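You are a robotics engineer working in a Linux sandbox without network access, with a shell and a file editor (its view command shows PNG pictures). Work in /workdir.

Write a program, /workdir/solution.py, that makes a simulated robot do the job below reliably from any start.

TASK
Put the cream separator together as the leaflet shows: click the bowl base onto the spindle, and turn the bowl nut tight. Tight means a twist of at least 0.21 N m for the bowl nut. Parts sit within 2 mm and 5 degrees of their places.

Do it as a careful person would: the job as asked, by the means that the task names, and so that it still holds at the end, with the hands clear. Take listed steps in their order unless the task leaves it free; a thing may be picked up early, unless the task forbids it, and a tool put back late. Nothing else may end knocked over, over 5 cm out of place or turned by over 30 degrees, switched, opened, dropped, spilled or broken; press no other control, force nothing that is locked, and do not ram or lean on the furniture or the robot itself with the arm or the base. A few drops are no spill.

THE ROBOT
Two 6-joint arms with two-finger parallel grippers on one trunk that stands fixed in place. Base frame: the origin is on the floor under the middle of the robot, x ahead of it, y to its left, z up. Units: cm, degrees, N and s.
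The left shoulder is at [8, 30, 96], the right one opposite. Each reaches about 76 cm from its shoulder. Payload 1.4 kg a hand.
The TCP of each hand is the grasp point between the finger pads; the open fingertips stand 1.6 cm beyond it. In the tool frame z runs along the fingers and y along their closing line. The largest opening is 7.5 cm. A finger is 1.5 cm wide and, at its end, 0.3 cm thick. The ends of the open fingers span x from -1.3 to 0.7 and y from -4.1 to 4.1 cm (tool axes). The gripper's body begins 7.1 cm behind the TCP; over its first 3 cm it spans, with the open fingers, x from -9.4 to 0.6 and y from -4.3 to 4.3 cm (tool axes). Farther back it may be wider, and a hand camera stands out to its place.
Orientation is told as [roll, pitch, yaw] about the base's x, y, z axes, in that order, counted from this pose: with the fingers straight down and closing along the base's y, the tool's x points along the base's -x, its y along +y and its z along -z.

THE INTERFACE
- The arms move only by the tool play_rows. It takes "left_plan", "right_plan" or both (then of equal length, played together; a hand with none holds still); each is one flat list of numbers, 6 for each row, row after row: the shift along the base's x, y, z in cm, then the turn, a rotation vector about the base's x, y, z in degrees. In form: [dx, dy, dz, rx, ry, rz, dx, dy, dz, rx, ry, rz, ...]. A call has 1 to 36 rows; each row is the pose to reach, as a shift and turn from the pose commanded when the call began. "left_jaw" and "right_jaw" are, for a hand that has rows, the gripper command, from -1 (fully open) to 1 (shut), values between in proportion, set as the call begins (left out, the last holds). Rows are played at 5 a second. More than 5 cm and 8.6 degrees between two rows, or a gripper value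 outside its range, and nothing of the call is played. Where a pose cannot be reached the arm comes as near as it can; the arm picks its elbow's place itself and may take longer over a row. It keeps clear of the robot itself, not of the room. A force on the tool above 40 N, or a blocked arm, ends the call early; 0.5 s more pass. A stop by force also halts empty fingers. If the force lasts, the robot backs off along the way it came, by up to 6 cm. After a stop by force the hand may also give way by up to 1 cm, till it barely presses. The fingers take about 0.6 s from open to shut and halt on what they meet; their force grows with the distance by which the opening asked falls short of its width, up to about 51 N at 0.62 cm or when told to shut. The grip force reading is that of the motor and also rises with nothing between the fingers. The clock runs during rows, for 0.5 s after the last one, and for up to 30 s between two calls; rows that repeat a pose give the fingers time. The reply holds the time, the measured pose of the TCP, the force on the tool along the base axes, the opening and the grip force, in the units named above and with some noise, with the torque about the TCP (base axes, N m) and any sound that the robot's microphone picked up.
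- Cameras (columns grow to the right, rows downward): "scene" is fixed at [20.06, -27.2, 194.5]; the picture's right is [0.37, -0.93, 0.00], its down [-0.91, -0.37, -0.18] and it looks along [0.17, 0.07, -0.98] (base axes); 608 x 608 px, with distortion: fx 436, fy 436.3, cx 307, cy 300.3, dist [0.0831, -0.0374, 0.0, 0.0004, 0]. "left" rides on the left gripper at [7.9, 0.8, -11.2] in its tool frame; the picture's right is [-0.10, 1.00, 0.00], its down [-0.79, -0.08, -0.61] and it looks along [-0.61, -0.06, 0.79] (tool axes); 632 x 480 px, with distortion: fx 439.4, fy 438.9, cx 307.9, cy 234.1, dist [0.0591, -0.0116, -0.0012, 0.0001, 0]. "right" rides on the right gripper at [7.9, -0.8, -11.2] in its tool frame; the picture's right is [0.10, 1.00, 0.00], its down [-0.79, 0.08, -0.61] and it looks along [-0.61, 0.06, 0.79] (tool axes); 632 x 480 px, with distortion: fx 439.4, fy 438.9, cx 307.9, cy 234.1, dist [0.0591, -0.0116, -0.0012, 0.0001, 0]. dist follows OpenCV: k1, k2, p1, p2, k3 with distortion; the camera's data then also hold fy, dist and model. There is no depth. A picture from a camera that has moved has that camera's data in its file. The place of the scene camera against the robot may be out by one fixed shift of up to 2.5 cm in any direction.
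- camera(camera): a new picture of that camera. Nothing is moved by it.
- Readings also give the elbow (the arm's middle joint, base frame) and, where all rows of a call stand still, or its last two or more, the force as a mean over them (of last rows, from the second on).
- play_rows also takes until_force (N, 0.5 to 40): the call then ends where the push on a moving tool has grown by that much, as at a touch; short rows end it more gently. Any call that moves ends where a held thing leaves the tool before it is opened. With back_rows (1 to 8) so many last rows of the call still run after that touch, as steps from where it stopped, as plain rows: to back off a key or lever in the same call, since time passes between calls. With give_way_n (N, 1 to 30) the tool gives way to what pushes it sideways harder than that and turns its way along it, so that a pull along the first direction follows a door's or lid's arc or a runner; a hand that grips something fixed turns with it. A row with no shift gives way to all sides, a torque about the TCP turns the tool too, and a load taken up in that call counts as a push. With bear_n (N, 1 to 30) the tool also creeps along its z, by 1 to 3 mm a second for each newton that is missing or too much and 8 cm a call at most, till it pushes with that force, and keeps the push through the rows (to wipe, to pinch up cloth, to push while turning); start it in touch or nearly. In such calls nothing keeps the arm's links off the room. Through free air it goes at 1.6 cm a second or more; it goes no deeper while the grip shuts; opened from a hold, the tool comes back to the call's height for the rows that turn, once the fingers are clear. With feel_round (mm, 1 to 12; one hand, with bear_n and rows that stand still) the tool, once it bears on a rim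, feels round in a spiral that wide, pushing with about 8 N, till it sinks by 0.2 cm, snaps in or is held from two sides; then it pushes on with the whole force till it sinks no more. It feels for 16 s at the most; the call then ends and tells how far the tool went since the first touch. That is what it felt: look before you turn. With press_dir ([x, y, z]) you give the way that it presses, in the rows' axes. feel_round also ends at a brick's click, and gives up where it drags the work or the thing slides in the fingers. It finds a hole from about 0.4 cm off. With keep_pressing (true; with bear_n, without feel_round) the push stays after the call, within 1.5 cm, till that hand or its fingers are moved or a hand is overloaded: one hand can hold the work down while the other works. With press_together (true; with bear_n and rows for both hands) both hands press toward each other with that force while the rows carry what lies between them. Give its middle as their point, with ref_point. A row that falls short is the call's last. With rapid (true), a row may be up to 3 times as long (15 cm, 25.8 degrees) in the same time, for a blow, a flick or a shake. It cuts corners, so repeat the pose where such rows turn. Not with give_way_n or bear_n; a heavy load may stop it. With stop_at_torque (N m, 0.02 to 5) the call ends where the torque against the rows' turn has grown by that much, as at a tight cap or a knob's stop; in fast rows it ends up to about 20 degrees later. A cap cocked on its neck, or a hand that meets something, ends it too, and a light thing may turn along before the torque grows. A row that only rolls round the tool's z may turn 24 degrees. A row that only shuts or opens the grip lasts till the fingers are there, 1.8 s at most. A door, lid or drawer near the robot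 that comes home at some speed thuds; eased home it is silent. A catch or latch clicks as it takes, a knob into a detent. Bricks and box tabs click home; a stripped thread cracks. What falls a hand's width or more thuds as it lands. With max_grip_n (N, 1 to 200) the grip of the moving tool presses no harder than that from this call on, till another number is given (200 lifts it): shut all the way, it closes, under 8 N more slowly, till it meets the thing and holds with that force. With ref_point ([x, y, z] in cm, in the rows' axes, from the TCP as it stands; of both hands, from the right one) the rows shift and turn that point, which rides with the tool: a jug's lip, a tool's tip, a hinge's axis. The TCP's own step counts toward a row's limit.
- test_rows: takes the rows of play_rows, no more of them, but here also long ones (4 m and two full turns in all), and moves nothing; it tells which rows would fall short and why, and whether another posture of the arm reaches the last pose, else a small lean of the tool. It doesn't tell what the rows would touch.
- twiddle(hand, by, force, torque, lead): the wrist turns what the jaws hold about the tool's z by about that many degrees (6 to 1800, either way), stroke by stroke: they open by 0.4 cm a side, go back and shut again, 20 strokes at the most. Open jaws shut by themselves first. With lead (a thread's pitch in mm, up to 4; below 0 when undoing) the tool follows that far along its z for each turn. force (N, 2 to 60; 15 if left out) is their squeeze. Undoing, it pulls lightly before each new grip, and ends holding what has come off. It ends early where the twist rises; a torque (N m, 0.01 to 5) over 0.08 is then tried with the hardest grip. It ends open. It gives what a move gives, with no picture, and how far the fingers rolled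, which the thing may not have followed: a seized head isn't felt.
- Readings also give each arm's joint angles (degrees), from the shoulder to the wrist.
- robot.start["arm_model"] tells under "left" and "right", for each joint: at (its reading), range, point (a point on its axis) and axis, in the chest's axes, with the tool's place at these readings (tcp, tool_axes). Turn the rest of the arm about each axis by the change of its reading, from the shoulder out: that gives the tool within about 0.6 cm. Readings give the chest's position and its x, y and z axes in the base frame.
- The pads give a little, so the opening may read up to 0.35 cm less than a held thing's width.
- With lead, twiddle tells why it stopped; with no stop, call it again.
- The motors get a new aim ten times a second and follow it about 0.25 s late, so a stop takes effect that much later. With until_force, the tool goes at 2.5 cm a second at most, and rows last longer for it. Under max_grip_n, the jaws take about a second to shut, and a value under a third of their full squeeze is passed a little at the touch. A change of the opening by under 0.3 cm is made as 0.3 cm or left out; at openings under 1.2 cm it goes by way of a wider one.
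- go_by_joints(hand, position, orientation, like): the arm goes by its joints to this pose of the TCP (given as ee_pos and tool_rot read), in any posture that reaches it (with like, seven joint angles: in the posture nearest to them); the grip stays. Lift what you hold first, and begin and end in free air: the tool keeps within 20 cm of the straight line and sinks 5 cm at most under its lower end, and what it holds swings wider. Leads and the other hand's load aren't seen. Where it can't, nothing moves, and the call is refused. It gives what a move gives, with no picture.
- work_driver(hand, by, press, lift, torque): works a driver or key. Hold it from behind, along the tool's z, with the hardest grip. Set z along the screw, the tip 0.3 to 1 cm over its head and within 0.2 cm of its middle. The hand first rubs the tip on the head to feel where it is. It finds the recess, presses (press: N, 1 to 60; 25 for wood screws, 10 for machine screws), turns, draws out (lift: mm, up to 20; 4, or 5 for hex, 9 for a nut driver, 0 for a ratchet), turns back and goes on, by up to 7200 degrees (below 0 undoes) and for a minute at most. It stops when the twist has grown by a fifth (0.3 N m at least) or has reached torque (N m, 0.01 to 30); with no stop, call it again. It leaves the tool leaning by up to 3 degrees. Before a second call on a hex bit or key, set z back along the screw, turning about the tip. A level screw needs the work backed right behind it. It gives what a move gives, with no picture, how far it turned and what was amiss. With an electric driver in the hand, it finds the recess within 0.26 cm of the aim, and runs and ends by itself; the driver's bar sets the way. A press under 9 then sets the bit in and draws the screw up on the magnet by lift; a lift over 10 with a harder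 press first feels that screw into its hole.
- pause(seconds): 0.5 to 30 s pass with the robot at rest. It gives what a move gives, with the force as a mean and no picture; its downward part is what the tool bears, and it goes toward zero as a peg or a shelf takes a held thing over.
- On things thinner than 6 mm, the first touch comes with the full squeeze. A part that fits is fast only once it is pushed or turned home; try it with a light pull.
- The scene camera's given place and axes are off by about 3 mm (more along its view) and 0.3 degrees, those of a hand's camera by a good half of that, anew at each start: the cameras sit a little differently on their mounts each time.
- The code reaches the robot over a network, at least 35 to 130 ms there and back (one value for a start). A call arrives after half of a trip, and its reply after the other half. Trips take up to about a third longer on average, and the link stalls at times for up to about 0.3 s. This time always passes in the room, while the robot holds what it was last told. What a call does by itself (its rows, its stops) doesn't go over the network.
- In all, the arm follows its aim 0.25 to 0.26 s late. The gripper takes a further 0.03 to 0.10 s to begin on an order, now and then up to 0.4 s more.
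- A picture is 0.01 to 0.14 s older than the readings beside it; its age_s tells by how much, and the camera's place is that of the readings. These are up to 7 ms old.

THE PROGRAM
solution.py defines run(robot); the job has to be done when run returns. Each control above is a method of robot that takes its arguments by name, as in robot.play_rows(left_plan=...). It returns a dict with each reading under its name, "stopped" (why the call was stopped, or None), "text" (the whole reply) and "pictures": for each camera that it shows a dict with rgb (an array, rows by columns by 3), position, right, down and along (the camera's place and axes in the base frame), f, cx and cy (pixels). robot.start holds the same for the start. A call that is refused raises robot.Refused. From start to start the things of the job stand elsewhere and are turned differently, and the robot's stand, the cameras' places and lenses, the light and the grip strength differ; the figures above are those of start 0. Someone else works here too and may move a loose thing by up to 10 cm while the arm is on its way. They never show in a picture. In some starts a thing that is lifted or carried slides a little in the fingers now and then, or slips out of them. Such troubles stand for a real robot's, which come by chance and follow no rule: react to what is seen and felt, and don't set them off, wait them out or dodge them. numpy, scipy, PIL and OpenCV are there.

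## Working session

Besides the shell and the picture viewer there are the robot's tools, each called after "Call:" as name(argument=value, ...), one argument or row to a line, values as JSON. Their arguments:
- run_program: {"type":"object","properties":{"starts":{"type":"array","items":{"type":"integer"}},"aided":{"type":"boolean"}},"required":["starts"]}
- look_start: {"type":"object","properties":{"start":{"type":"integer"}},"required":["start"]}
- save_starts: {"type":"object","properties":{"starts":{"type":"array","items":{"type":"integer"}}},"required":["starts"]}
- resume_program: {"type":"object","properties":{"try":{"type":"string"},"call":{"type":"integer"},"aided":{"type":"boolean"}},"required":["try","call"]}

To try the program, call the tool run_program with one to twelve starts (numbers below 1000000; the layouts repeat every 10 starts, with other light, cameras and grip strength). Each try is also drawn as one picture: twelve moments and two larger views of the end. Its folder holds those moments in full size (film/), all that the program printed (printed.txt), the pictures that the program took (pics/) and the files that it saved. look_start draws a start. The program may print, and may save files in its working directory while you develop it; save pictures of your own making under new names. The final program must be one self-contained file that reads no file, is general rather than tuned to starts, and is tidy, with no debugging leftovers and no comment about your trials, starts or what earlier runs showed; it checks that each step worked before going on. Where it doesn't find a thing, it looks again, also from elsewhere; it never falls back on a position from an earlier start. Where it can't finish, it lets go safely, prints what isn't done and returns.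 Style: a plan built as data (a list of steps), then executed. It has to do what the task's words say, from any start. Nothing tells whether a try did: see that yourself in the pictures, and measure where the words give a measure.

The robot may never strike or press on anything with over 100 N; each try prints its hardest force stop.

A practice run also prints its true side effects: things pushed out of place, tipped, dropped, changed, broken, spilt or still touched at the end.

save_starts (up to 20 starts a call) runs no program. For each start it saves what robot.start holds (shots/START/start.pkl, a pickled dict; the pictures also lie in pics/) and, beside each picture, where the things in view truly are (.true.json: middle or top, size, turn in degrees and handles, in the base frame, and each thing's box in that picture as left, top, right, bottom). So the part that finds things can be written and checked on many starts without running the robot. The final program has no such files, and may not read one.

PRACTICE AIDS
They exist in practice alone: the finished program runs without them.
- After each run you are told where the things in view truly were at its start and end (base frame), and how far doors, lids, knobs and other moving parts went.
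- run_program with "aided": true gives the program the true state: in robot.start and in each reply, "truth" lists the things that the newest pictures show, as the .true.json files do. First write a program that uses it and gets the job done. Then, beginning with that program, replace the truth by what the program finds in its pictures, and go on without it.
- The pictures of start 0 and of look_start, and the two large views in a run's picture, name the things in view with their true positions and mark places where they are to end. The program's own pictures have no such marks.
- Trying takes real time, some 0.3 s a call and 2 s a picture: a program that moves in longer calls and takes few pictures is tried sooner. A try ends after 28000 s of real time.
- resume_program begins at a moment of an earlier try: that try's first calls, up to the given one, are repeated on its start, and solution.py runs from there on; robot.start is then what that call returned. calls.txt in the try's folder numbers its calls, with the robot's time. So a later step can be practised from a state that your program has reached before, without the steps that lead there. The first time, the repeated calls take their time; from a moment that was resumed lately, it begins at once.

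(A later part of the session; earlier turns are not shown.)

View /workdir/v/t.jpg

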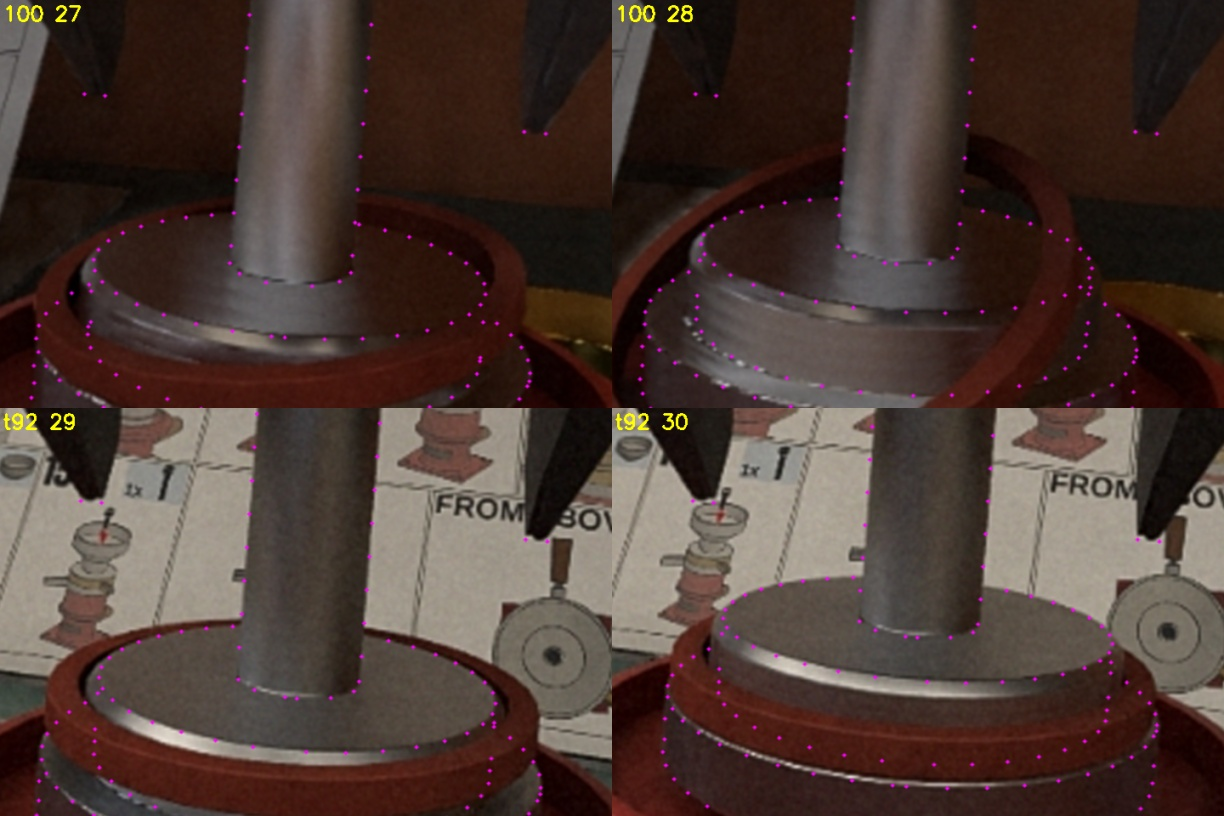

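```bash
cd /workdir; ls; wc src/*.py; cat cfg.py | head -60
```

```text
__pycache__
ba0.py
ba1.pkl
ba1.py
ba2.py
ba3.pkl
ba3.py
build.py
cfg.py
chan.pkl
col.py
crop.py
crops.py
devlib.py
devpre.py
devrun.py
dv.py
e1.py
e2.py
e3.py
e4.py
e5.py
e6.py
ed.py
err1.py
err2.py
err3.py
errdata.pkl
fin.py
final_a.py
find20.pkl
find25.pkl
fingers.py
fl.py
fz.py
geo.py
gt.pkl
hough.py
hough_peg.py
hs.py
kin.py
late.sh
leaf.py
lg.sh
lint.py
low.py
ls.py
m1.txt
m2.txt
main.py
main_old.py
mock.py
nut.sh
pegfit.py
pics
poses.py
poses0.pkl
poses12.pkl
poses2.pkl
poses22.pkl
prof0.py
prof1.py
ps.py
runs
seals.py
sh.py
shots
sl2.py
slips.py
solution.py
src
src_bak1
src_bak2
src_bak3
src_bak4
src_bak5
src_bak6
src_bak7
src_bak8
start0
t_askew.py
t_block.py
t_chan.py
t_chan2.py
t_chan3.py
t_col.py
t_col2.py
t_dy.py
t_dy2.py
t_elbow.py
t_fall.py
t_find.py
t_fing.py
t_hold.py
t_hook.py
t_lag.py
t_load.py
t_load2.py
t_mem.py
t_plan.py
t_push.py
t_right.py
t_route.py
t_seal.py
t_study.py
t_w.py
t_yaw.py
tape.py
tile.py
v
vis.py
yaws.py
   106    426   3207 src/a_geometry.py
   206   1610  12231 src/b_shapes.py
   385   2531  20086 src/c_picture.py
   419   2474  21422 src/d_arm.py
   263   1670  14565 src/e_world.py
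   323   2271  16959 src/f_plan.py
   611   3411  31212 src/g_job.py
  2313  14393 119682 total
STEPS=[]
def test(job):
    w=job.world; rng=np.random.default_rng(int(abs(w.drive.place[0])*1000))
    real=itertools.product
    for kind in ("bowl base","milk distributor","top disc","bowl hood","tank stopper"):
        step=replace([s for s in PLAN if s.kind==kind][0],onto="drive unit"); part=w.standing(kind)[0]
        try:
            leg=plan_leg(w,part,job.seat_of(step),15); arm=leg.arm
            job.take(part,leg)
            goal=None
            for site in empty_spots(w,part,[arm],46):
                for swing in rng.permutation([-50,-25,0,25,50]):
                    tool=pitched(site.place,arm.azimuth(site.place)+swing,-25); pose=tool@arm.hold
                    hull=carry(pose,part.shape.hull()); tool[:2,3]+=site.place[:2]-hull[:,:2].mean(0); tool[2,3]+=TABLE+1.5-hull[:,2].min()
                    for up in range(6):
                        j,ok=arm.reaches(raised(tool,up)[None])
                        if goal is None and ok[0] and clearance(arm.spheres(j),w.bodies(part))[0]>1: goal=raised(tool,up)
            job.travel(arm,arm.run_up(goal)); arm.settle(goal,0,1.0)
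            log("DROP",kind,(arm.pose()@arm.hold)[:3,3],tilt_of(arm.pose()@arm.hold))
            arm.jaws(7.5); part.put((arm.pose()@arm.hold)[:3,3],0,[3,3,3,10]); part.standing=False; arm.load=None
            arm.slide(raised(arm.pose(),9)); dev_state(job)
        except Exception:
            log("SETUP FAILED",traceback.format_exc()); print(kind,"setup failed")
            for a in w.arms: job.free(a)
            continue
        legs=0
        for attempt in range(5):
            try:
                if not (part.standing and part.seen):
                    itertools.product=lambda *a,**k: [] if isinstance(a[0],range) and a[0]==range(-75,40,22) else real(*a,**k)
                    job.find(part)
                if not part.fallen: break
                legs+=1; job.move_on(part,step,1)
            except Trouble as t:
                log("TROUBLE",t); print(kind,t)
                for a in w.arms: job.free(a)
                if "not to be seen standing" in str(t) or "no grip" in str(t): break
        itertools.product=real
        log("RESULT",kind,part.standing,part.fallen,legs); print(kind,"standing",part.standing,"fallen",part.fallen,"legs",legs)
```

```bash
cd /workdir; cat src/g_job.py
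```

```text
# ---------------------------------------------------------------- the job

@dataclass
class Step:
    """One part of the leaflet. Heights are those of its foot above the table."""
    kind: str
    onto: str               # the part that centres it
    seat: float
    mouth: float            # where it first has to fit
    hover: float            # where it is lined up
    within: float = 0.07    # and how closely
    yaw: float = 0          # counted from the crank
    drop: float = 0         # how far above its seat the fingers have to let it go
    play: bool = True       # whether it has any on the part that centres it
    hidden: bool = False    # whether it goes out of sight on its way down
    unguided: bool = False  # whether it has to be centred by eye
    held: str = None        # what is done before they do
    finish: str = None      # what brings it home after that


DISCS = 7
PLAN = [
    Step("bowl base", "drive unit", 8.24, 9.5, 10.4, held="click"),
    Step("bowl seal", "bowl base", 8.98, 10.2, 18.9, drop=1.3, finish="push_seal"),
    Step("milk distributor", "bowl base", 9.92, 17.9, 18.9),
    *[Step("cone disc", "bowl base", 10.37 + .415 * i, 14.2, 18.9, .14, drop=.8) for i in range(DISCS)],
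    Step("top disc", "bowl base", 10.37 + .415 * DISCS, 14.2, 18.9, .1),
    Step("bowl hood", "bowl base", 9.5, 11.2, 18.9),
    Step("bowl nut", "bowl base", 16.72, 17.95, 19.4, drop=1.1, held="start_thread", finish="tighten"),
    Step("bowl guard", "drive unit", 7.83, 8.45, 18.8),
    Step("skim spout", "bowl guard", 12.83, 13.3, 18.8, yaw=120),
    Step("cream spout", "skim spout", 14.83, 16.15, 18.8, yaw=-120),
    Step("float chamber", "cream spout", 16.75, 17.25, 18.8),
    Step("milk float", "float chamber", 18.73, 21.25, 22.1, unguided=True),
    Step("milk tank", "float chamber", 20.68, 21.25, 22.4),
    Step("tank stopper", "milk tank", 21.42, 23.2, 24.2, drop=1.1, play=False, hidden=True, held="press_in",
         finish="push_stopper"),
]
WORK_AREA = ((20, -85), (86, 47))
PARKED = np.array([-70, 0, 90, 80, 90, 0.])
TRIES = 8
SEATED = np.array([.2, .2, 3, 3])   # how far aside, high, leaning and turned a part may be seen on its seat
TIGHT = 0.32                        # N m as read: the twist asked for and the joints' friction
THREAD = 0.15                       # the nut's way in one turn


class Job:
    """Carries out the steps of the plan."""

    def __init__(self, robot):
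        self.world = World(robot)
        self.way_back = None

    # Getting about

    def travel(self, arm, goal):
        for other in self.world.arms:
            if other is not arm and goal is not PARKED:
                self.park(other)
        stations = route(self.world, arm, goal)
        legs = [arm.ramp(pair) for pair in zip(stations, stations[1:])]
        arm.play(np.vstack([np.vstack([rows, rows[-1]]) for rows in legs] + [goal]))

    def park(self, *arms):
        for arm in arms:
            if np.abs(arm.wish - PARKED).max() > 1:
                self.travel(arm, PARKED)

    def open_hand(self, arm, opening):
        """Sets the empty fingers to an opening; higher up if they would meet something here."""
        for _ in range(3):
            swept = np.vstack([arm.finger_spheres(arm.joints, width) for width in np.linspace(arm.opening, opening, 8)])
            if clearance(swept, self.world.bodies()) < 0.4:
                arm.slide(raised(arm.pose(), 3))
        arm.jaws(opening)

    def aim(self, arm, target, below, within_cm, thing=None):
        """Brings the tool to the pose that target() gives, looking again till the pictures agree."""
        for attempt in range(5):
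            if arm.solve(target())[1] > 0.05:
                raise Trouble("the place is out of reach")
            if not attempt or length(arm.offset(target())) > 2:
                self.travel(arm, arm.run_up(target()))
            arm.settle(target(), below, within_cm if attempt else 0.3)
            self.look(arm, thing)
            miss = arm.miss(arm.station(target(), below))
            log("  aim", attempt, miss)  # DEV
            if miss < within_cm * (1.3 + 0.3 * attempt):
                return
        raise Trouble("the hand does not come to rest over its place")

    # Seeing

    def survey(self):
        """Finds the parts in the scene picture, then looks them over with each hand."""
        world = self.world
        self.park(*world.arms)
        picture, close_ups = world.scene.snap(), []
        wanted = ["drive unit"] + [step.kind for step in PLAN]
        hits = {kind: search(picture, kind, levels_of(kind)[0], *WORK_AREA) for kind in set(wanted)}
        for kind, place in share_out(wanted, hits):
            world.enter(picture, world.add(kind), place, 3.0)
            wanted.remove(kind)
        world.study(picture, world.scene, 0.1, rough=False)
        picture.layers.clear()
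        dev_picture(world, picture)  # DEV
        world.front = min((thing.place[0] for thing in world.standing()), default=35)
        for arm in world.arms[::-1]:
            azimuths = [arm.azimuth(thing.place) for thing in world.standing() if arm.distance(thing.place) < 66] or [0]
            for i, azimuth in enumerate(np.linspace(min(azimuths) + 8, max(azimuths) - 8, 5)[::-1]):
                reach, height, pitch = ((36, 97, 0), (46, 95, 22))[i % 2]
                place = arm.chain.pivots[0] * [1, 1, 0] + turned((reach, height), math.radians(azimuth))
                self.travel(arm, arm.solve(pitched(place, azimuth, pitch))[0])
                close_ups.append(world.look(arm)[0])
                close_ups[-1].layers.clear()
        for thing in world.things: log(thing.kind, thing.place, thing.yaw, thing.seen)  # DEV
        for part in [world.add(kind) for kind in wanted] + world.standing():
            if part.kind in PARTS and not part.seen:
                with suppress(Trouble):
                    self.find(part)
        if not world.drive.standing:
            raise Trouble("the drive unit is not to be seen")
        world.square_drive(picture, close_ups)

    def find(self, part):
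        """Looks for a part where it was last, then where the scene picture suggests, then all over the table."""
        world = self.world

        def places():
            if part.place.any():
                yield part.place
            self.park(*world.arms)
            picture = world.scene.snap()
            hits = [hit for level in levels_of(part.kind) for hit in search(picture, part.kind, level, *WORK_AREA)]
            taken = world.taken(part, {})
            hits = open_hits(part.shape.radius, hits, taken)
            if part.place.any():
                hits += open_hits(0, search_fallen(picture, part.kind, *WORK_AREA), taken)
            for hit in distinct(hits)[:5]:
                yield hit[1]
            for y, x in itertools.product(range(-75, 40, 22), (6, 26)):
                yield np.array([world.front + x, y, TABLE])

        for place in places():
            for _ in range(3):
                view = viewpoint(world, part, np.append(place[:2], TABLE))
                log("FIND", part.kind, place, bool(view))  # DEV
                if not view:
                    break
                self.travel(*view)
                part.standing = False
                picture, shares = world.look(view[0])
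                for spot in (world.spot, world.spot_fallen):
                    if not part.standing:
                        spot(picture, part, place, shares)
                if not part.standing:
                    break
                world.look(view[0])
                if length((part.place - place)[:2]) < 3:
                    return
                place = part.place
        raise Trouble(f"the {part.kind} is not to be seen standing on the table")

    def look(self, arm, thing=None):
        """Takes a picture, and makes sure of the part in the hand and of the thing that the hand is going for."""
        expected = thing and thing.pose
        picture, shares = self.world.look(arm)
        if arm.load:
            self.see_load(arm, picture)
        if thing:
            moved = length(step_between(expected, thing.pose) / [2, 2, .7, 1, 1, 15]) > 1
            thing.seen = not moved and (shares.get(thing, 0) > 0.38 or self.lies_askew(picture, thing))
            if not thing.seen:
                raise Trouble(f"the {thing.kind} is not where it was")
        return picture

    def lies_askew(self, picture, part):
        """Whether a part shows tipped on its stand."""
        if not part.stand:
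            return False
        pivot, leans = part.place + UP, turned((14, 0), np.linspace(0, 2 * math.pi, 8, False))
        guesses = swayed(part.pose, pivot, np.c_[0 * leans, leans])
        pose, share = picture.best_fit(part.shape, guesses, 0.7, self.world.bodies(part), pivot, SITTING)
        log("  askew", share, step_between(part.pose, pose))  # DEV
        return share > 0.55

    def see_load(self, arm, picture):
        """Measures how the part lies in the hand, where it may have slid."""
        part, tool, others = arm.load, arm.pose(), self.world.bodies(arm.load)
        shown, whole = (len(picture.outline(part.shape, tool @ arm.hold, bodies)) for bodies in (others, []))
        if shown < whole / 2:
            return
        grip, turn = GRIPS[part.kind], np.kron(np.eye(2), tool[:3, :3])
        spread = turn @ np.diag(np.square([.25, .06, .25, grip.wobble, 5, grip.wobble])) @ turn.T
        pads, across = carry(tool, np.array([0.1, 0, grip.depth])), tool[:3, 1]
        downs = [0, -0.3, 0.3, *np.arange(0.8, part.shape.height - grip.low, 0.8), 0.6]
        slides = [[0, 0, -down, *across * tilt] for down in downs for tilt in (0, -12, 12, -26, 26)]
        slides += [[0, 0, 0, *np.cross(across, UP) * grip.wobble * lean] for lean in (-1.6, 1.6)]
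        guesses = swayed(tool @ arm.hold, pads, slides)
        pose, share = picture.best_fit(part.shape, guesses, 0.52 + grip.wobble / 40, others, pads, spread)
        log("  load", share, "moved", step_between(arm.hold, np.linalg.inv(tool) @ pose), "tilt", tilt_of(pose), "opening", arm.opening)  # DEV
        if share < 0.36:
            raise Trouble(f"the {part.kind} is not to be seen in the hand")
        arm.hold = np.linalg.inv(tool) @ pose

    def inspect(self, arm, part, seat):
        """Measures how a part sits on its seat: its shift and turn from there. Returns whether it was seen.

        Without an arm, or if that one does not see the part, it is looked at from a step back.
        """
        world, spouted = self.world, bool(part.shape.blocks)
        for attempt in range(3):
            if arm is None or spouted or seat.hidden or attempt:
                view = viewpoint(world, part, carry(part.pose, np.array([6 * spouted, 0, 1 + 2 * attempt])))
                if view:
                    self.travel(*view)
                    arm = view[0]
            if arm is None:
                continue
            picture = self.look(arm)
            yaw = facing(picture, part.shape, part.place, part.yaw, 30) if spouted else part.yaw
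            guesses = [upright(part.place, yaw)] + [
                nudged(upright(seat.place, yaw), np.array([0, 0, height, *lean, 0]))
                for height in (0, .5, 1, seat.mouth) for lean in ((0, 0), (8, 0), (-8, 0), (0, 8), (0, -8))]
            pose, share = picture.best_fit(part.shape, guesses, 0.55, world.bodies(part), part.place, SITTING,
                                           seat.place[2] - 0.3)
            part.tint = picture.tint(part.shape, pose, world.bodies(part))
            part.miss = step_between(upright(seat.place, seat.yaw if spouted else yaw), pose)
            log("  left", part.place - seat.place, share, part.miss, "tint", part.tint); dev_truth(world, part, pose)  # DEV
            if share > 0.5 - 0.05 * attempt:
                return True
        return False

    # Handling

    def take(self, part, leg):
        """Grips a part and lifts it clear."""
        world, arm, grip = self.world, leg.arm, leg.grip
        rise = grip.headroom(part)

        def grasp():
            return grip.tool(part.place, part.yaw + leg.heading, leg.pitch, leg.side)

        self.open_hand(arm, grip.opening(grip.gap))
        world.belief.blur(part.cells[:2], 0.15)
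        self.aim(arm, lambda: raised(grasp(), rise), rise, 0.11, part)
        arm.slide(grasp())
        if arm.offset(grasp())[2] > 0.7:
            raise Trouble("the fingers are held up")
        arm.trim(grasp(), 0.25, 0.2)
        arm.jaws(0, 6, 9)
        arm.jaws(0, grip.force, 4)
        log("  shut", arm.offset(grasp()), arm.opening, arm.reading[arm.side + "_gripper_force"])  # DEV
        if abs(arm.opening - grip.width) > 0.5:
            arm.jaws(grip.opening(grip.gap))
            raise Trouble(f"the fingers did not close on the {part.kind}")
        stand, lifted = part.stand, raised(grasp(), max(rise, world.lift_for(part, part.place)))
        origin = stand_site(stand, part.kind) if stand else table_site(world.drive, part.place)
        on_table = not stand and part.place[2] < TABLE + 1
        self.way_back = replace(leg, site=origin, yaw=part.yaw, lie=part.lie) if stand or on_table else leg
        arm.load, arm.hold, part.standing, part.stand = part, np.linalg.inv(arm.pose()) @ part.pose, False, None
        arm.hold[1, 3] = -leg.side * grip.aside
        arm.slide(lifted)
        if stand:
            world.jog(stand)
        gripped = arm.hold
        self.look(arm)
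        slid = step_between(gripped, arm.hold)
        if on_table and not part.fallen and (length(slid[:3]) > 1 or length(slid[3:]) > 9 + grip.wobble):
            self.set_down(leg)
            raise Trouble(f"the {part.kind} has slid in the fingers")

    def set_down(self, leg):
        """Lowers the part in the hand straight onto the table, however it hangs, and lets it go."""
        arm, part = leg.arm, leg.arm.load
        pose = arm.pose() @ arm.hold
        arm.slide(raised(arm.pose(), TABLE + 0.1 - carry(pose, part.shape.hull())[:, 2].min()))
        self.let_go(replace(leg, site=table_site(self.world.drive, pose[:3, 3])))
        part.seen = False

    def lower(self, leg):
        """Lines the part in the hand up over its site and lowers it there."""
        arm, site = leg.arm, leg.site
        for attempt in range(5):
            slack = 0.08 + 0.03 * attempt
            self.aim(arm, lambda: leg.tool(site.hover), site.hover - site.mouth, site.within, site.stand)
            dev_truth(self.world, arm.load, arm.pose() @ arm.hold)  # DEV
            if self.lines_up(leg, slack) and self.lands(leg) and (not site.unguided or self.centres(leg, slack)):
                return
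            arm.slide(leg.tool(site.hover))
        raise Trouble(f"the {arm.load.kind} does not go down to its place")

    def lines_up(self, leg, slack):
        """Stops just above a close fit, if that is some way down. Returns whether the part is in line there."""
        arm, site = leg.arm, leg.site
< truncated lines 296-322 >
...Moves a part that has landed to the middle of its site. Returns whether it is there."""
        arm = leg.arm
        for _ in range(3):
            if abs(arm.offset(leg.tool(0))[0]) < slack:
                break
            arm.trim(leg.tool(0.05), 0.07, 0.3)
            self.look(arm)
            log("  centred", arm.offset(leg.tool(0))); dev_truth(self.world, arm.load, arm.pose() @ arm.hold)  # DEV
        return length(arm.offset(leg.tool(0))[:2]) < slack + 0.03

    def circle(self, leg):
        """Moves a part that has caught on a rim round in a spiral, under a light push, for it to drop in."""
        height, turns = leg.arm.offset(leg.tool(0))[2] - 0.1, np.linspace(0, 3, 28)
        spiral = turned([1, 0], math.pi * (1 + 2 * turns))[:, :2] * (0.15 + 0.08 * turns)[:, None]
        leg.arm.sweep(np.array([leg.tool(height, *shift) for shift in [*spiral, (0, 0)]]), 4)
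        log("  circled", leg.arm.offset(leg.tool(0)))  # DEV

    def let_go(self, leg):
        """Opens the fingers and rises clear of the part."""
        arm, site, part = leg.arm, leg.site, leg.arm.load
        pose = arm.pose() @ arm.hold
        arm.load, part.stand = None, site.stand
        if tilt_of(pose) > 60:
            part.put(site.place, bearing(pose[:, 2]), [.5, .5, .06, 8], site.anchor, part.lie)
        else:
            part.put(site.place, bearing(pose[:, 0]), [.1, .1, .06, 2], site.anchor)
        arm.jaws(leg.grip.opening(leg.grip.slack))
        arm.slide(raised(arm.pose(), leg.grip.headroom(part)))

    def draw_near(self, part):
        """Hooks the fingertips into a spout that lies too far off for a grip, and draws it nearer."""
        if not part.shape.blocks:
            raise Trouble(f"no grip takes the {part.kind} to its place")
        arm, yaw, pitch = best_hold(self.world, part, SPOUT_HOOK, part.pose)
        ways = [np.linspace(0, turned((far, 0), math.radians(yaw + 180 + aside)), 2 * far)
                for far in (8, 6, 4, 2) for aside in (0, -20, 20)]
        ways = [way for way in ways if has_room(self.world, part, upright(part.place + way, part.yaw))]
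        if not ways:
            raise Trouble(f"there is no room to draw the {part.kind} nearer")
        log("DRAW", part.place, ways[0][-1], arm.side, pitch)  # DEV
        self.open_hand(arm, SPOUT_HOOK.width)
        self.aim(arm, lambda: raised(SPOUT_HOOK.tool(part.place, yaw, pitch), 2.5), 2.5, 0.15, part)
        hook = SPOUT_HOOK.tool(part.place, yaw, pitch)
        arm.slide(hook)
        arm.trim(hook, 0.3, 0.2)
        part.seen = False
        arm.sweep(frame(hook[:3, :3], hook[:3, 3] + np.vstack([ways[0], ways[0][-2]])), 1.5)
        part.put(part.place + ways[0][-1], part.yaw, [.5, .5, .03, 10])
        arm.slide(raised(arm.pose(), 3))

    # Bringing parts home

    def click(self, leg):
        """Presses the bowl base down till its catch is heard."""
        for force in (20, 28, 33):
            leg.arm.press(force)
            log("  press", force, step_between(upright(leg.site.place, leg.yaw), leg.arm.pose() @ leg.arm.hold), leg.arm.reading[leg.arm.side + "_ft_force"])  # DEV
            if "heard" in leg.arm.reading["text"]:
                return
        raise Trouble("the bowl base does not click onto the spindle")

    def reach_for(self, part, seat, grip, height):
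        """Brings the fingers down to a part that is on its way home. Returns the arm and the tool's pose."""
        arm, yaw, pitch = best_hold(self.world, part, grip, upright(seat.place + height * UP))

        def tool():
            return grip.tool(seat.place + height * UP, yaw, pitch)

        self.open_hand(arm, grip.opening(grip.gap))
        self.aim(arm, lambda: raised(tool(), 2.2), 1.8, 0.08)
        arm.slide(tool())
        return arm, tool()

    def push(self, part, seat, grip, height, force):
        """Pushes a part down with the fingertips. Returns whether it is then seen on its seat."""
        arm, tool = self.reach_for(part, seat, grip, height)
        arm.press(force)
        arm.slide(raised(tool, 2))
        part.put(seat.place, part.yaw, [.1, .1, .3, 2], seat.anchor)
        return self.inspect(arm, part, seat) and part.miss[2] < 0.16 and length(part.miss[3:5]) < 3

    def push_seal(self, seal, seat):
        """Centres the seal from two sides and pushes it down over the hub."""
        for force in (22, 29, 33):
            for swing in (-45, 45):
                arm, tool = self.reach_for(seal, seat, replace(SEAL_SQUEEZE, swing=swing), 0)
                arm.jaws(0, 6, 9)
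                log("  squeezed", arm.opening)  # DEV
                arm.jaws(FULL_OPENING)
                arm.slide(raised(tool, 3))
            if self.push(seal, seat, SEAL_PUSH, 0.2, force) and seal.tint > 0.7:
                return
        raise Trouble("the bowl seal does not go home")

    def press_in(self, leg):
        """Presses the stopper into its socket bit by bit, so as not to shove the tank aside."""
        arm = leg.arm
        for force in (12, 19, 25, 30):
            for _ in range(3):
                height = arm.offset(leg.tool(0))[2]
                arm.slide(leg.tool(height))
                arm.press(force, np.clip(height, 0, 0.3))
                log("  press", force, arm.offset(leg.tool(0)), tilt_of(arm.pose() @ arm.hold), arm.reading[arm.side + "_ft_force"])  # DEV
                if not 0.1 < arm.offset(leg.tool(0))[2] < height - 0.15:
                    break
            if force >= 25 and arm.offset(leg.tool(0))[2] < 0.15:
                return

    def push_stopper(self, stopper, seat):
        """Pushes the stopper down by its knob if it still stands high."""
        if stopper.miss[2] > 0.16 and not any(
                self.push(stopper, seat, STOPPER_PUSH, stopper.miss[2] - 0.4, force) for force in (28, 33)):
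            raise Trouble("the tank stopper does not go home")

    def start_thread(self, leg):
        """Gives the nut a first turn under a push, and makes sure that it is on its thread."""
        arm = leg.arm
        for _ in range(3):
            poses = np.array([replace(leg, yaw=leg.yaw - turn).tool(0.85) for turn in range(0, 51, 5)])
            with suppress(Stopped):
                arm.sweep(poses[np.cumprod(arm.reaches(poses)[1]) > 0], 6, stop_at_torque=0.25)
            self.look(arm)
            log("  started", arm.offset(leg.tool(0)), tilt_of(arm.pose() @ arm.hold)); dev_truth(self.world, arm.load, arm.pose() @ arm.hold)  # DEV
            if arm.offset(leg.tool(0))[2] < leg.site.mouth - 0.12:
                return
            arm.slide(raised(arm.pose(), 2))
            self.lower(leg)
        raise Trouble("the bowl nut does not go onto its thread")

    def tighten(self, nut, seat):
        """Turns the nut down with a light grip, then bit by bit with a hard one till its twist has been felt twice."""
        world, grip, height = self.world, GRIPS[nut.kind], nut.miss[2]
        arm, tool = self.reach_for(nut, seat, grip, height)
        azimuth, pitch = arm.azimuth(seat.place), 180 - tilt_of(tool)

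        def stroke(swings):
            return np.array([grip.tool(seat.place + height * UP, azimuth + swing, pitch) for swing in swings])

        def meets_twist(swings):
            try:
                arm.sweep(stroke(swings), 4 if height > 0.75 else 2, stop_at_torque=TIGHT)
            except Stopped as stop:
                return "torque" in str(stop)
            log("   twist", swings[-1], arm.twist(seat.place), arm.opening, arm.reading[arm.side + "_gripper_force"], "off", arm.offset(stroke(swings[-1:])[0]))  # DEV
            return arm.twist(seat.place) > TIGHT

        swings = np.linspace(-56, 56, 17)
        joints, reached = arm.reaches(stroke(swings))
        swings = swings[reached & (clearance(arm.body_spheres(joints), world.bodies()) > 1)]
        sink, felt = THREAD * np.ptp(swings) / 360, 0
        for count in range(int(height / sink) + 12):
            dev_state(self)  # DEV
            down = height < 0.04
            arm.jaws(grip.opening(grip.slack), rows=1)
            arm.sweep(stroke(swings[swings > wrap(bearing(arm.pose()[:, 2]) - azimuth) - 5]))
            arm.jaws(0, 48 if down else 12, 1)
            for piece in np.array_split(swings[::-1], len(swings) // 2 if down else 1):
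                felt += felt < 2 and meets_twist(piece) and down
            log("  stroke", count, height, "felt", felt)  # DEV
            height = max(height - sink, 0)
            if count % 4 == 3 or felt == 2:
                nut.put(seat.place + height * UP, nut.yaw, [.03, .03, .12, 2], seat.anchor)
                self.look(arm)
                height = nut.place[2] - seat.place[2]
                log("  nut", height); dev_truth(world, nut, nut.pose)  # DEV
                felt *= height < 0.12
                if felt == 2:
                    break
        arm.jaws(grip.opening(grip.slack))
        arm.slide(raised(arm.pose(), grip.headroom(nut)))
        nut.miss[2] = height
        if felt < 2:
            raise Trouble("the bowl nut does not come tight")

    # The steps

    def move_on(self, part, step, patience):
        """Takes a part one leg further on its way to its seat."""
        world, seat = self.world, self.seat_of(step)
        if not (part.standing and part.seen):
            if length((part.place - seat.place)[:2]) < 3 and self.check(None, part, step, patience):
                return
            self.find(part)
        if part.fallen:
            leg = plan_righting(world, part)
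        else:
            leg = plan_leg(world, part, seat, 15) or plan_leg(world, part, seat, 50)
        if leg is None:
            self.draw_near(part)
            return
        log("LEG", part.kind, leg.arm.side, leg.pitch, leg.side, "swing", wrap(part.yaw + leg.heading - leg.arm.azimuth(part.place)), wrap(leg.yaw + leg.heading - leg.arm.azimuth(leg.site.place)), "to", leg.site.place, "elbow", leg.arm.solve(raised(leg.grip.tool(part.place, part.yaw + leg.heading, leg.pitch, leg.side), 3))[0][2], leg.arm.solve(leg.grip.tool(leg.site.place + leg.site.hover * UP, leg.yaw + leg.heading, leg.pitch, leg.side))[0][2])  # DEV
        try:
            self.take(part, leg)
            self.lower(leg)
            if leg.site is seat and step.held:
                getattr(self, step.held)(leg)
        except Trouble:
            part.failures.append((leg.arm, leg.pitch))
            raise
        self.let_go(leg)
        part.seen = leg.lie is None
        if leg.site is seat and not self.check(leg.arm, part, step, patience):
            raise Trouble(f"the {part.kind} is not to be seen where it was put")

    def check(self, arm, part, step, patience):
        """Looks whether a part is on its seat, or on its way there for the step's finish. Returns whether it was seen."""
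        seat = self.seat_of(step)
        rest = 0.6 * step.drop * bool(step.finish)
        part.put(seat.place + rest * UP, part.yaw, [.1, .1, .06 + rest / 2, 2], seat.anchor)
        part.fitted = True
        part.fitted = part.seen = part.standing = self.inspect(arm, part, seat)
        faults = np.array([length(part.miss[:2]), part.miss[2], length(part.miss[3:5]), abs(part.miss[5])])
        if part.seen and (faults > ([.7, 1.6, 20, 20] if step.finish else SEATED * patience)).any():
            part.fitted = False
            part.put(seat.place + part.miss[:3], seat.yaw + part.miss[5], [.1, .1, .1, 2], seat.anchor)
            raise Trouble(f"the {part.kind} does not sit in its place")
        return part.seen

    def seat_of(self, step):
        """A part's seat: on the middle of the part below it or, if it has play, halfway to the spindle's axis."""
        drive, below = self.world.drive, self.world.standing(step.onto)[0]
        return Site(below, step.seat, step.hover - step.seat, step.mouth - step.seat, step.drop, step.within,
                    (drive.place - below.place)[:2] / 2 * step.play, drive.yaw + step.yaw, step.hidden, step.unguided)

    def fit(self, step):
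        """Does one step of the plan. After a trouble it frees the hands and tries again."""
        world = self.world
        loose = [thing for thing in world.things if thing.kind == step.kind and not thing.fitted]
        part = min(loose, key=lambda thing: (not thing.standing, world.arms[0].distance(thing.place)))
        for attempt in range(TRIES):
            try:
                for _ in range(5):
                    if not part.fitted:
                        self.move_on(part, step, 1 + 0.2 * attempt)
                if not part.fitted:
                    raise Trouble(f"the {part.kind} does not get to its place")
                if step.finish:
                    getattr(self, step.finish)(part, self.seat_of(step))
                return
            except (Trouble, ValueError) as trouble:
                log("TROUBLE", trouble, "" if isinstance(trouble, Trouble) else traceback.format_exc())  # DEV
                for arm in world.arms:
                    self.free(arm)
                if attempt == TRIES - 1:
                    raise Trouble(trouble) from trouble
                print(f"Trying again, as {trouble}.")

    def put_back(self, arm):
        """Sets the part in the hand down where it came from, or else on another free site."""
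        world, part, back = self.world, arm.load, self.way_back
        others = [replace(back, site=site, yaw=arm.azimuth(site.place) - back.heading)
                  for site in empty_stands(world, part) or empty_spots(world, part)]
        for leg in [back] + [leg for leg in others if leg.site.stand or has_room(world, part, upright(leg.site.place, leg.yaw))]:
            if arm.opening < back.grip.width / 2 - 0.1:
                return
            with suppress(Trouble):
                arm.slide(raised(arm.pose(), world.lift_for(part, (arm.pose() @ arm.hold)[:3, 3])))
                self.lower(leg)
                self.let_go(leg)
                return
        with suppress(Trouble):
            self.travel(arm, arm.run_up(back.tool(back.site.hover)))
            arm.slide(back.tool(back.site.drop))
            self.let_go(back)

    def free(self, arm):
        """Empties a hand and lifts it clear."""
        if arm.load:
            self.put_back(arm)
        if arm.load:
            arm.load.put((arm.pose() @ arm.hold)[:3, 3], arm.load.yaw, [3, 3, 3, 10])
            arm.load.standing, arm.load = False, None
        with suppress(Trouble):
            if clearance(arm.spheres(arm.joints[None]), self.world.bodies())[0] < 1.5:
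                arm.jaws(arm.opening + 1)
                arm.slide(raised(arm.pose(), 5))


def run(robot):
    job = Job(robot)
    undone = list(PLAN)
    try:
        job.survey()
        while undone:
            job.fit(undone[0])
            del undone[0]
    except Trouble as trouble:
        print(f"Stopped, as {trouble}. Not done: {', '.join(step.kind for step in undone)}.")
    with suppress(Trouble):
        job.park(*job.world.arms)
```

```bash
cd /workdir; sed -n 292,324p src/g_job.py; cat src/a_geometry.py
```

```text
    def lines_up(self, leg, slack):
        """Stops just above a close fit, if that is some way down. Returns whether the part is in line there."""
        arm, site = leg.arm, leg.site
        brink = site.drop if site.drop > site.mouth else site.mouth + 0.7
        if site.within >= 0.1 or site.hover - brink < 1:
            return True
        arm.slide(leg.tool(brink))
        self.look(arm)
        log("  brink", arm.offset(leg.tool(brink))); dev_truth(self.world, arm.load, arm.pose() @ arm.hold)  # DEV
        if abs(arm.offset(leg.tool(brink))[1]) > slack:
            return False
        arm.trim(leg.tool(brink), 0.07, 0.25)
        return True

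    def lands(self, leg):
        """Goes the rest of the way down. Returns whether the part got there."""
        arm, site = leg.arm, leg.site
        for attempt in range(1 if site.stand else 2):
            if attempt:
                self.circle(leg)
            arm.slide(leg.tool(site.drop or 0.05))
            if not site.hidden:
                self.look(arm)
            log("  lowered", arm.offset(leg.tool(0)), tilt_of(arm.pose() @ arm.hold), arm.reading[arm.side + "_ft_force"]); dev_truth(self.world, arm.load, arm.pose() @ arm.hold)  # DEV
            if arm.offset(leg.tool(site.drop))[2] < (0.33 if site.stand else 0.43):
                return True
        return False

    def centres(self, leg, slack):
        """Moves a part that has landed to the middle of its site. Returns whether it is there."""
        arm = leg.arm
        for _ in range(3):
"""Puts the cream separator together.

The parts are found in the scene picture and measured in the hands' pictures by their outlines.
The same pictures teach a filter how far each arm's readings are off. Units: cm, degrees, N.
"""
import itertools
import math
from contextlib import suppress
from dataclasses import dataclass, replace

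import cv2
import numpy as np
from scipy.spatial.transform import Rotation

TABLE = 74.0
UP = np.array([0.0, 0.0, 1.0])
LEVEL = np.eye(4)
FINGERS_DOWN = np.diag([-1.0, 1.0, -1.0])
HANDS = ("right", "left")


class Trouble(Exception):
    """A step that did not work."""


# ---------------------------------------------------------------- geometry

def spin(vector):
    """The rotation matrices of rotation vectors in degrees."""
    x, y, z = np.moveaxis(np.radians(np.asarray(vector, float)), -1, 0)
    angle = np.sqrt(x * x + y * y + z * z)[..., None, None] + 1e-12
    zero = np.zeros_like(x)
    cross = np.stack([zero, -z, y, z, zero, -x, -y, x, zero], -1).reshape(x.shape + (3, 3)) / angle
    return np.eye(3) + np.sin(angle) * cross + (1 - np.cos(angle)) * (cross @ cross)


def frame(axes, place):
    """Poses as 4 x 4 matrices."""
    axes, place = np.asarray(axes, float), np.asarray(place, float)
    pose = np.zeros(np.broadcast_shapes(axes.shape[:-2], place.shape[:-1]) + (4, 4))
    pose[..., :3, :3], pose[..., :3, 3], pose[..., 3, 3] = axes, place, 1
    return pose


def upright(place, yaw=0.0):
    return frame(spin(UP * yaw), place)


def pitched(place, yaw, pitch):
    """A tool pose whose fingers lean forward from straight down and close along a level line."""
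    return frame(spin(UP * yaw) @ spin([0, -pitch, 0]) @ FINGERS_DOWN, place)


def raised(pose, height):
    return frame(pose[..., :3, :3], pose[..., :3, 3] + np.multiply.outer(height, UP))


def nudged(pose, step):
    """The pose after a shift and a turn about its own origin, both in base axes."""
    return frame(spin(step[..., 3:]) @ pose[..., :3, :3], pose[..., :3, 3] + step[..., :3])


def swayed(pose, pivot, steps):
    """The pose after shifts and turns about a pivot."""
    joint = frame(np.eye(3), pivot)
    return nudged(joint, np.array(steps, float)) @ np.linalg.inv(joint) @ pose


def step_between(start, end):
    turn = end[..., :3, :3] @ np.swapaxes(start[..., :3, :3], -1, -2)
    shift = end[..., :3, 3] - start[..., :3, 3]
    vector = Rotation.from_matrix(turn.reshape(-1, 3, 3)).as_rotvec(degrees=True)
    return np.concatenate([shift, vector.reshape(shift.shape)], -1)


def carry(pose, points):
    """Points of the pose's frame in the frame outside it."""
    return points @ np.swapaxes(pose[..., :3, :3], -1, -2) + (
        pose[:3, 3] if pose.ndim == 2 else pose[..., None, :3, 3])


def within(pose, points):
    return (points - pose[:3, 3]) @ pose[:3, :3]


def squared_up(axes):
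    u, _, v = np.linalg.svd(np.array(axes, float).T)
    return u @ v


def wrap(angle):
    return (angle + 180) % 360 - 180


def bearing(vector):
    return math.degrees(math.atan2(vector[1], vector[0]))


def tilt_of(pose):
    return math.degrees(math.acos(np.clip(pose[2, 2], -1, 1)))


def length(vector):
    return np.linalg.norm(vector, axis=-1)
```

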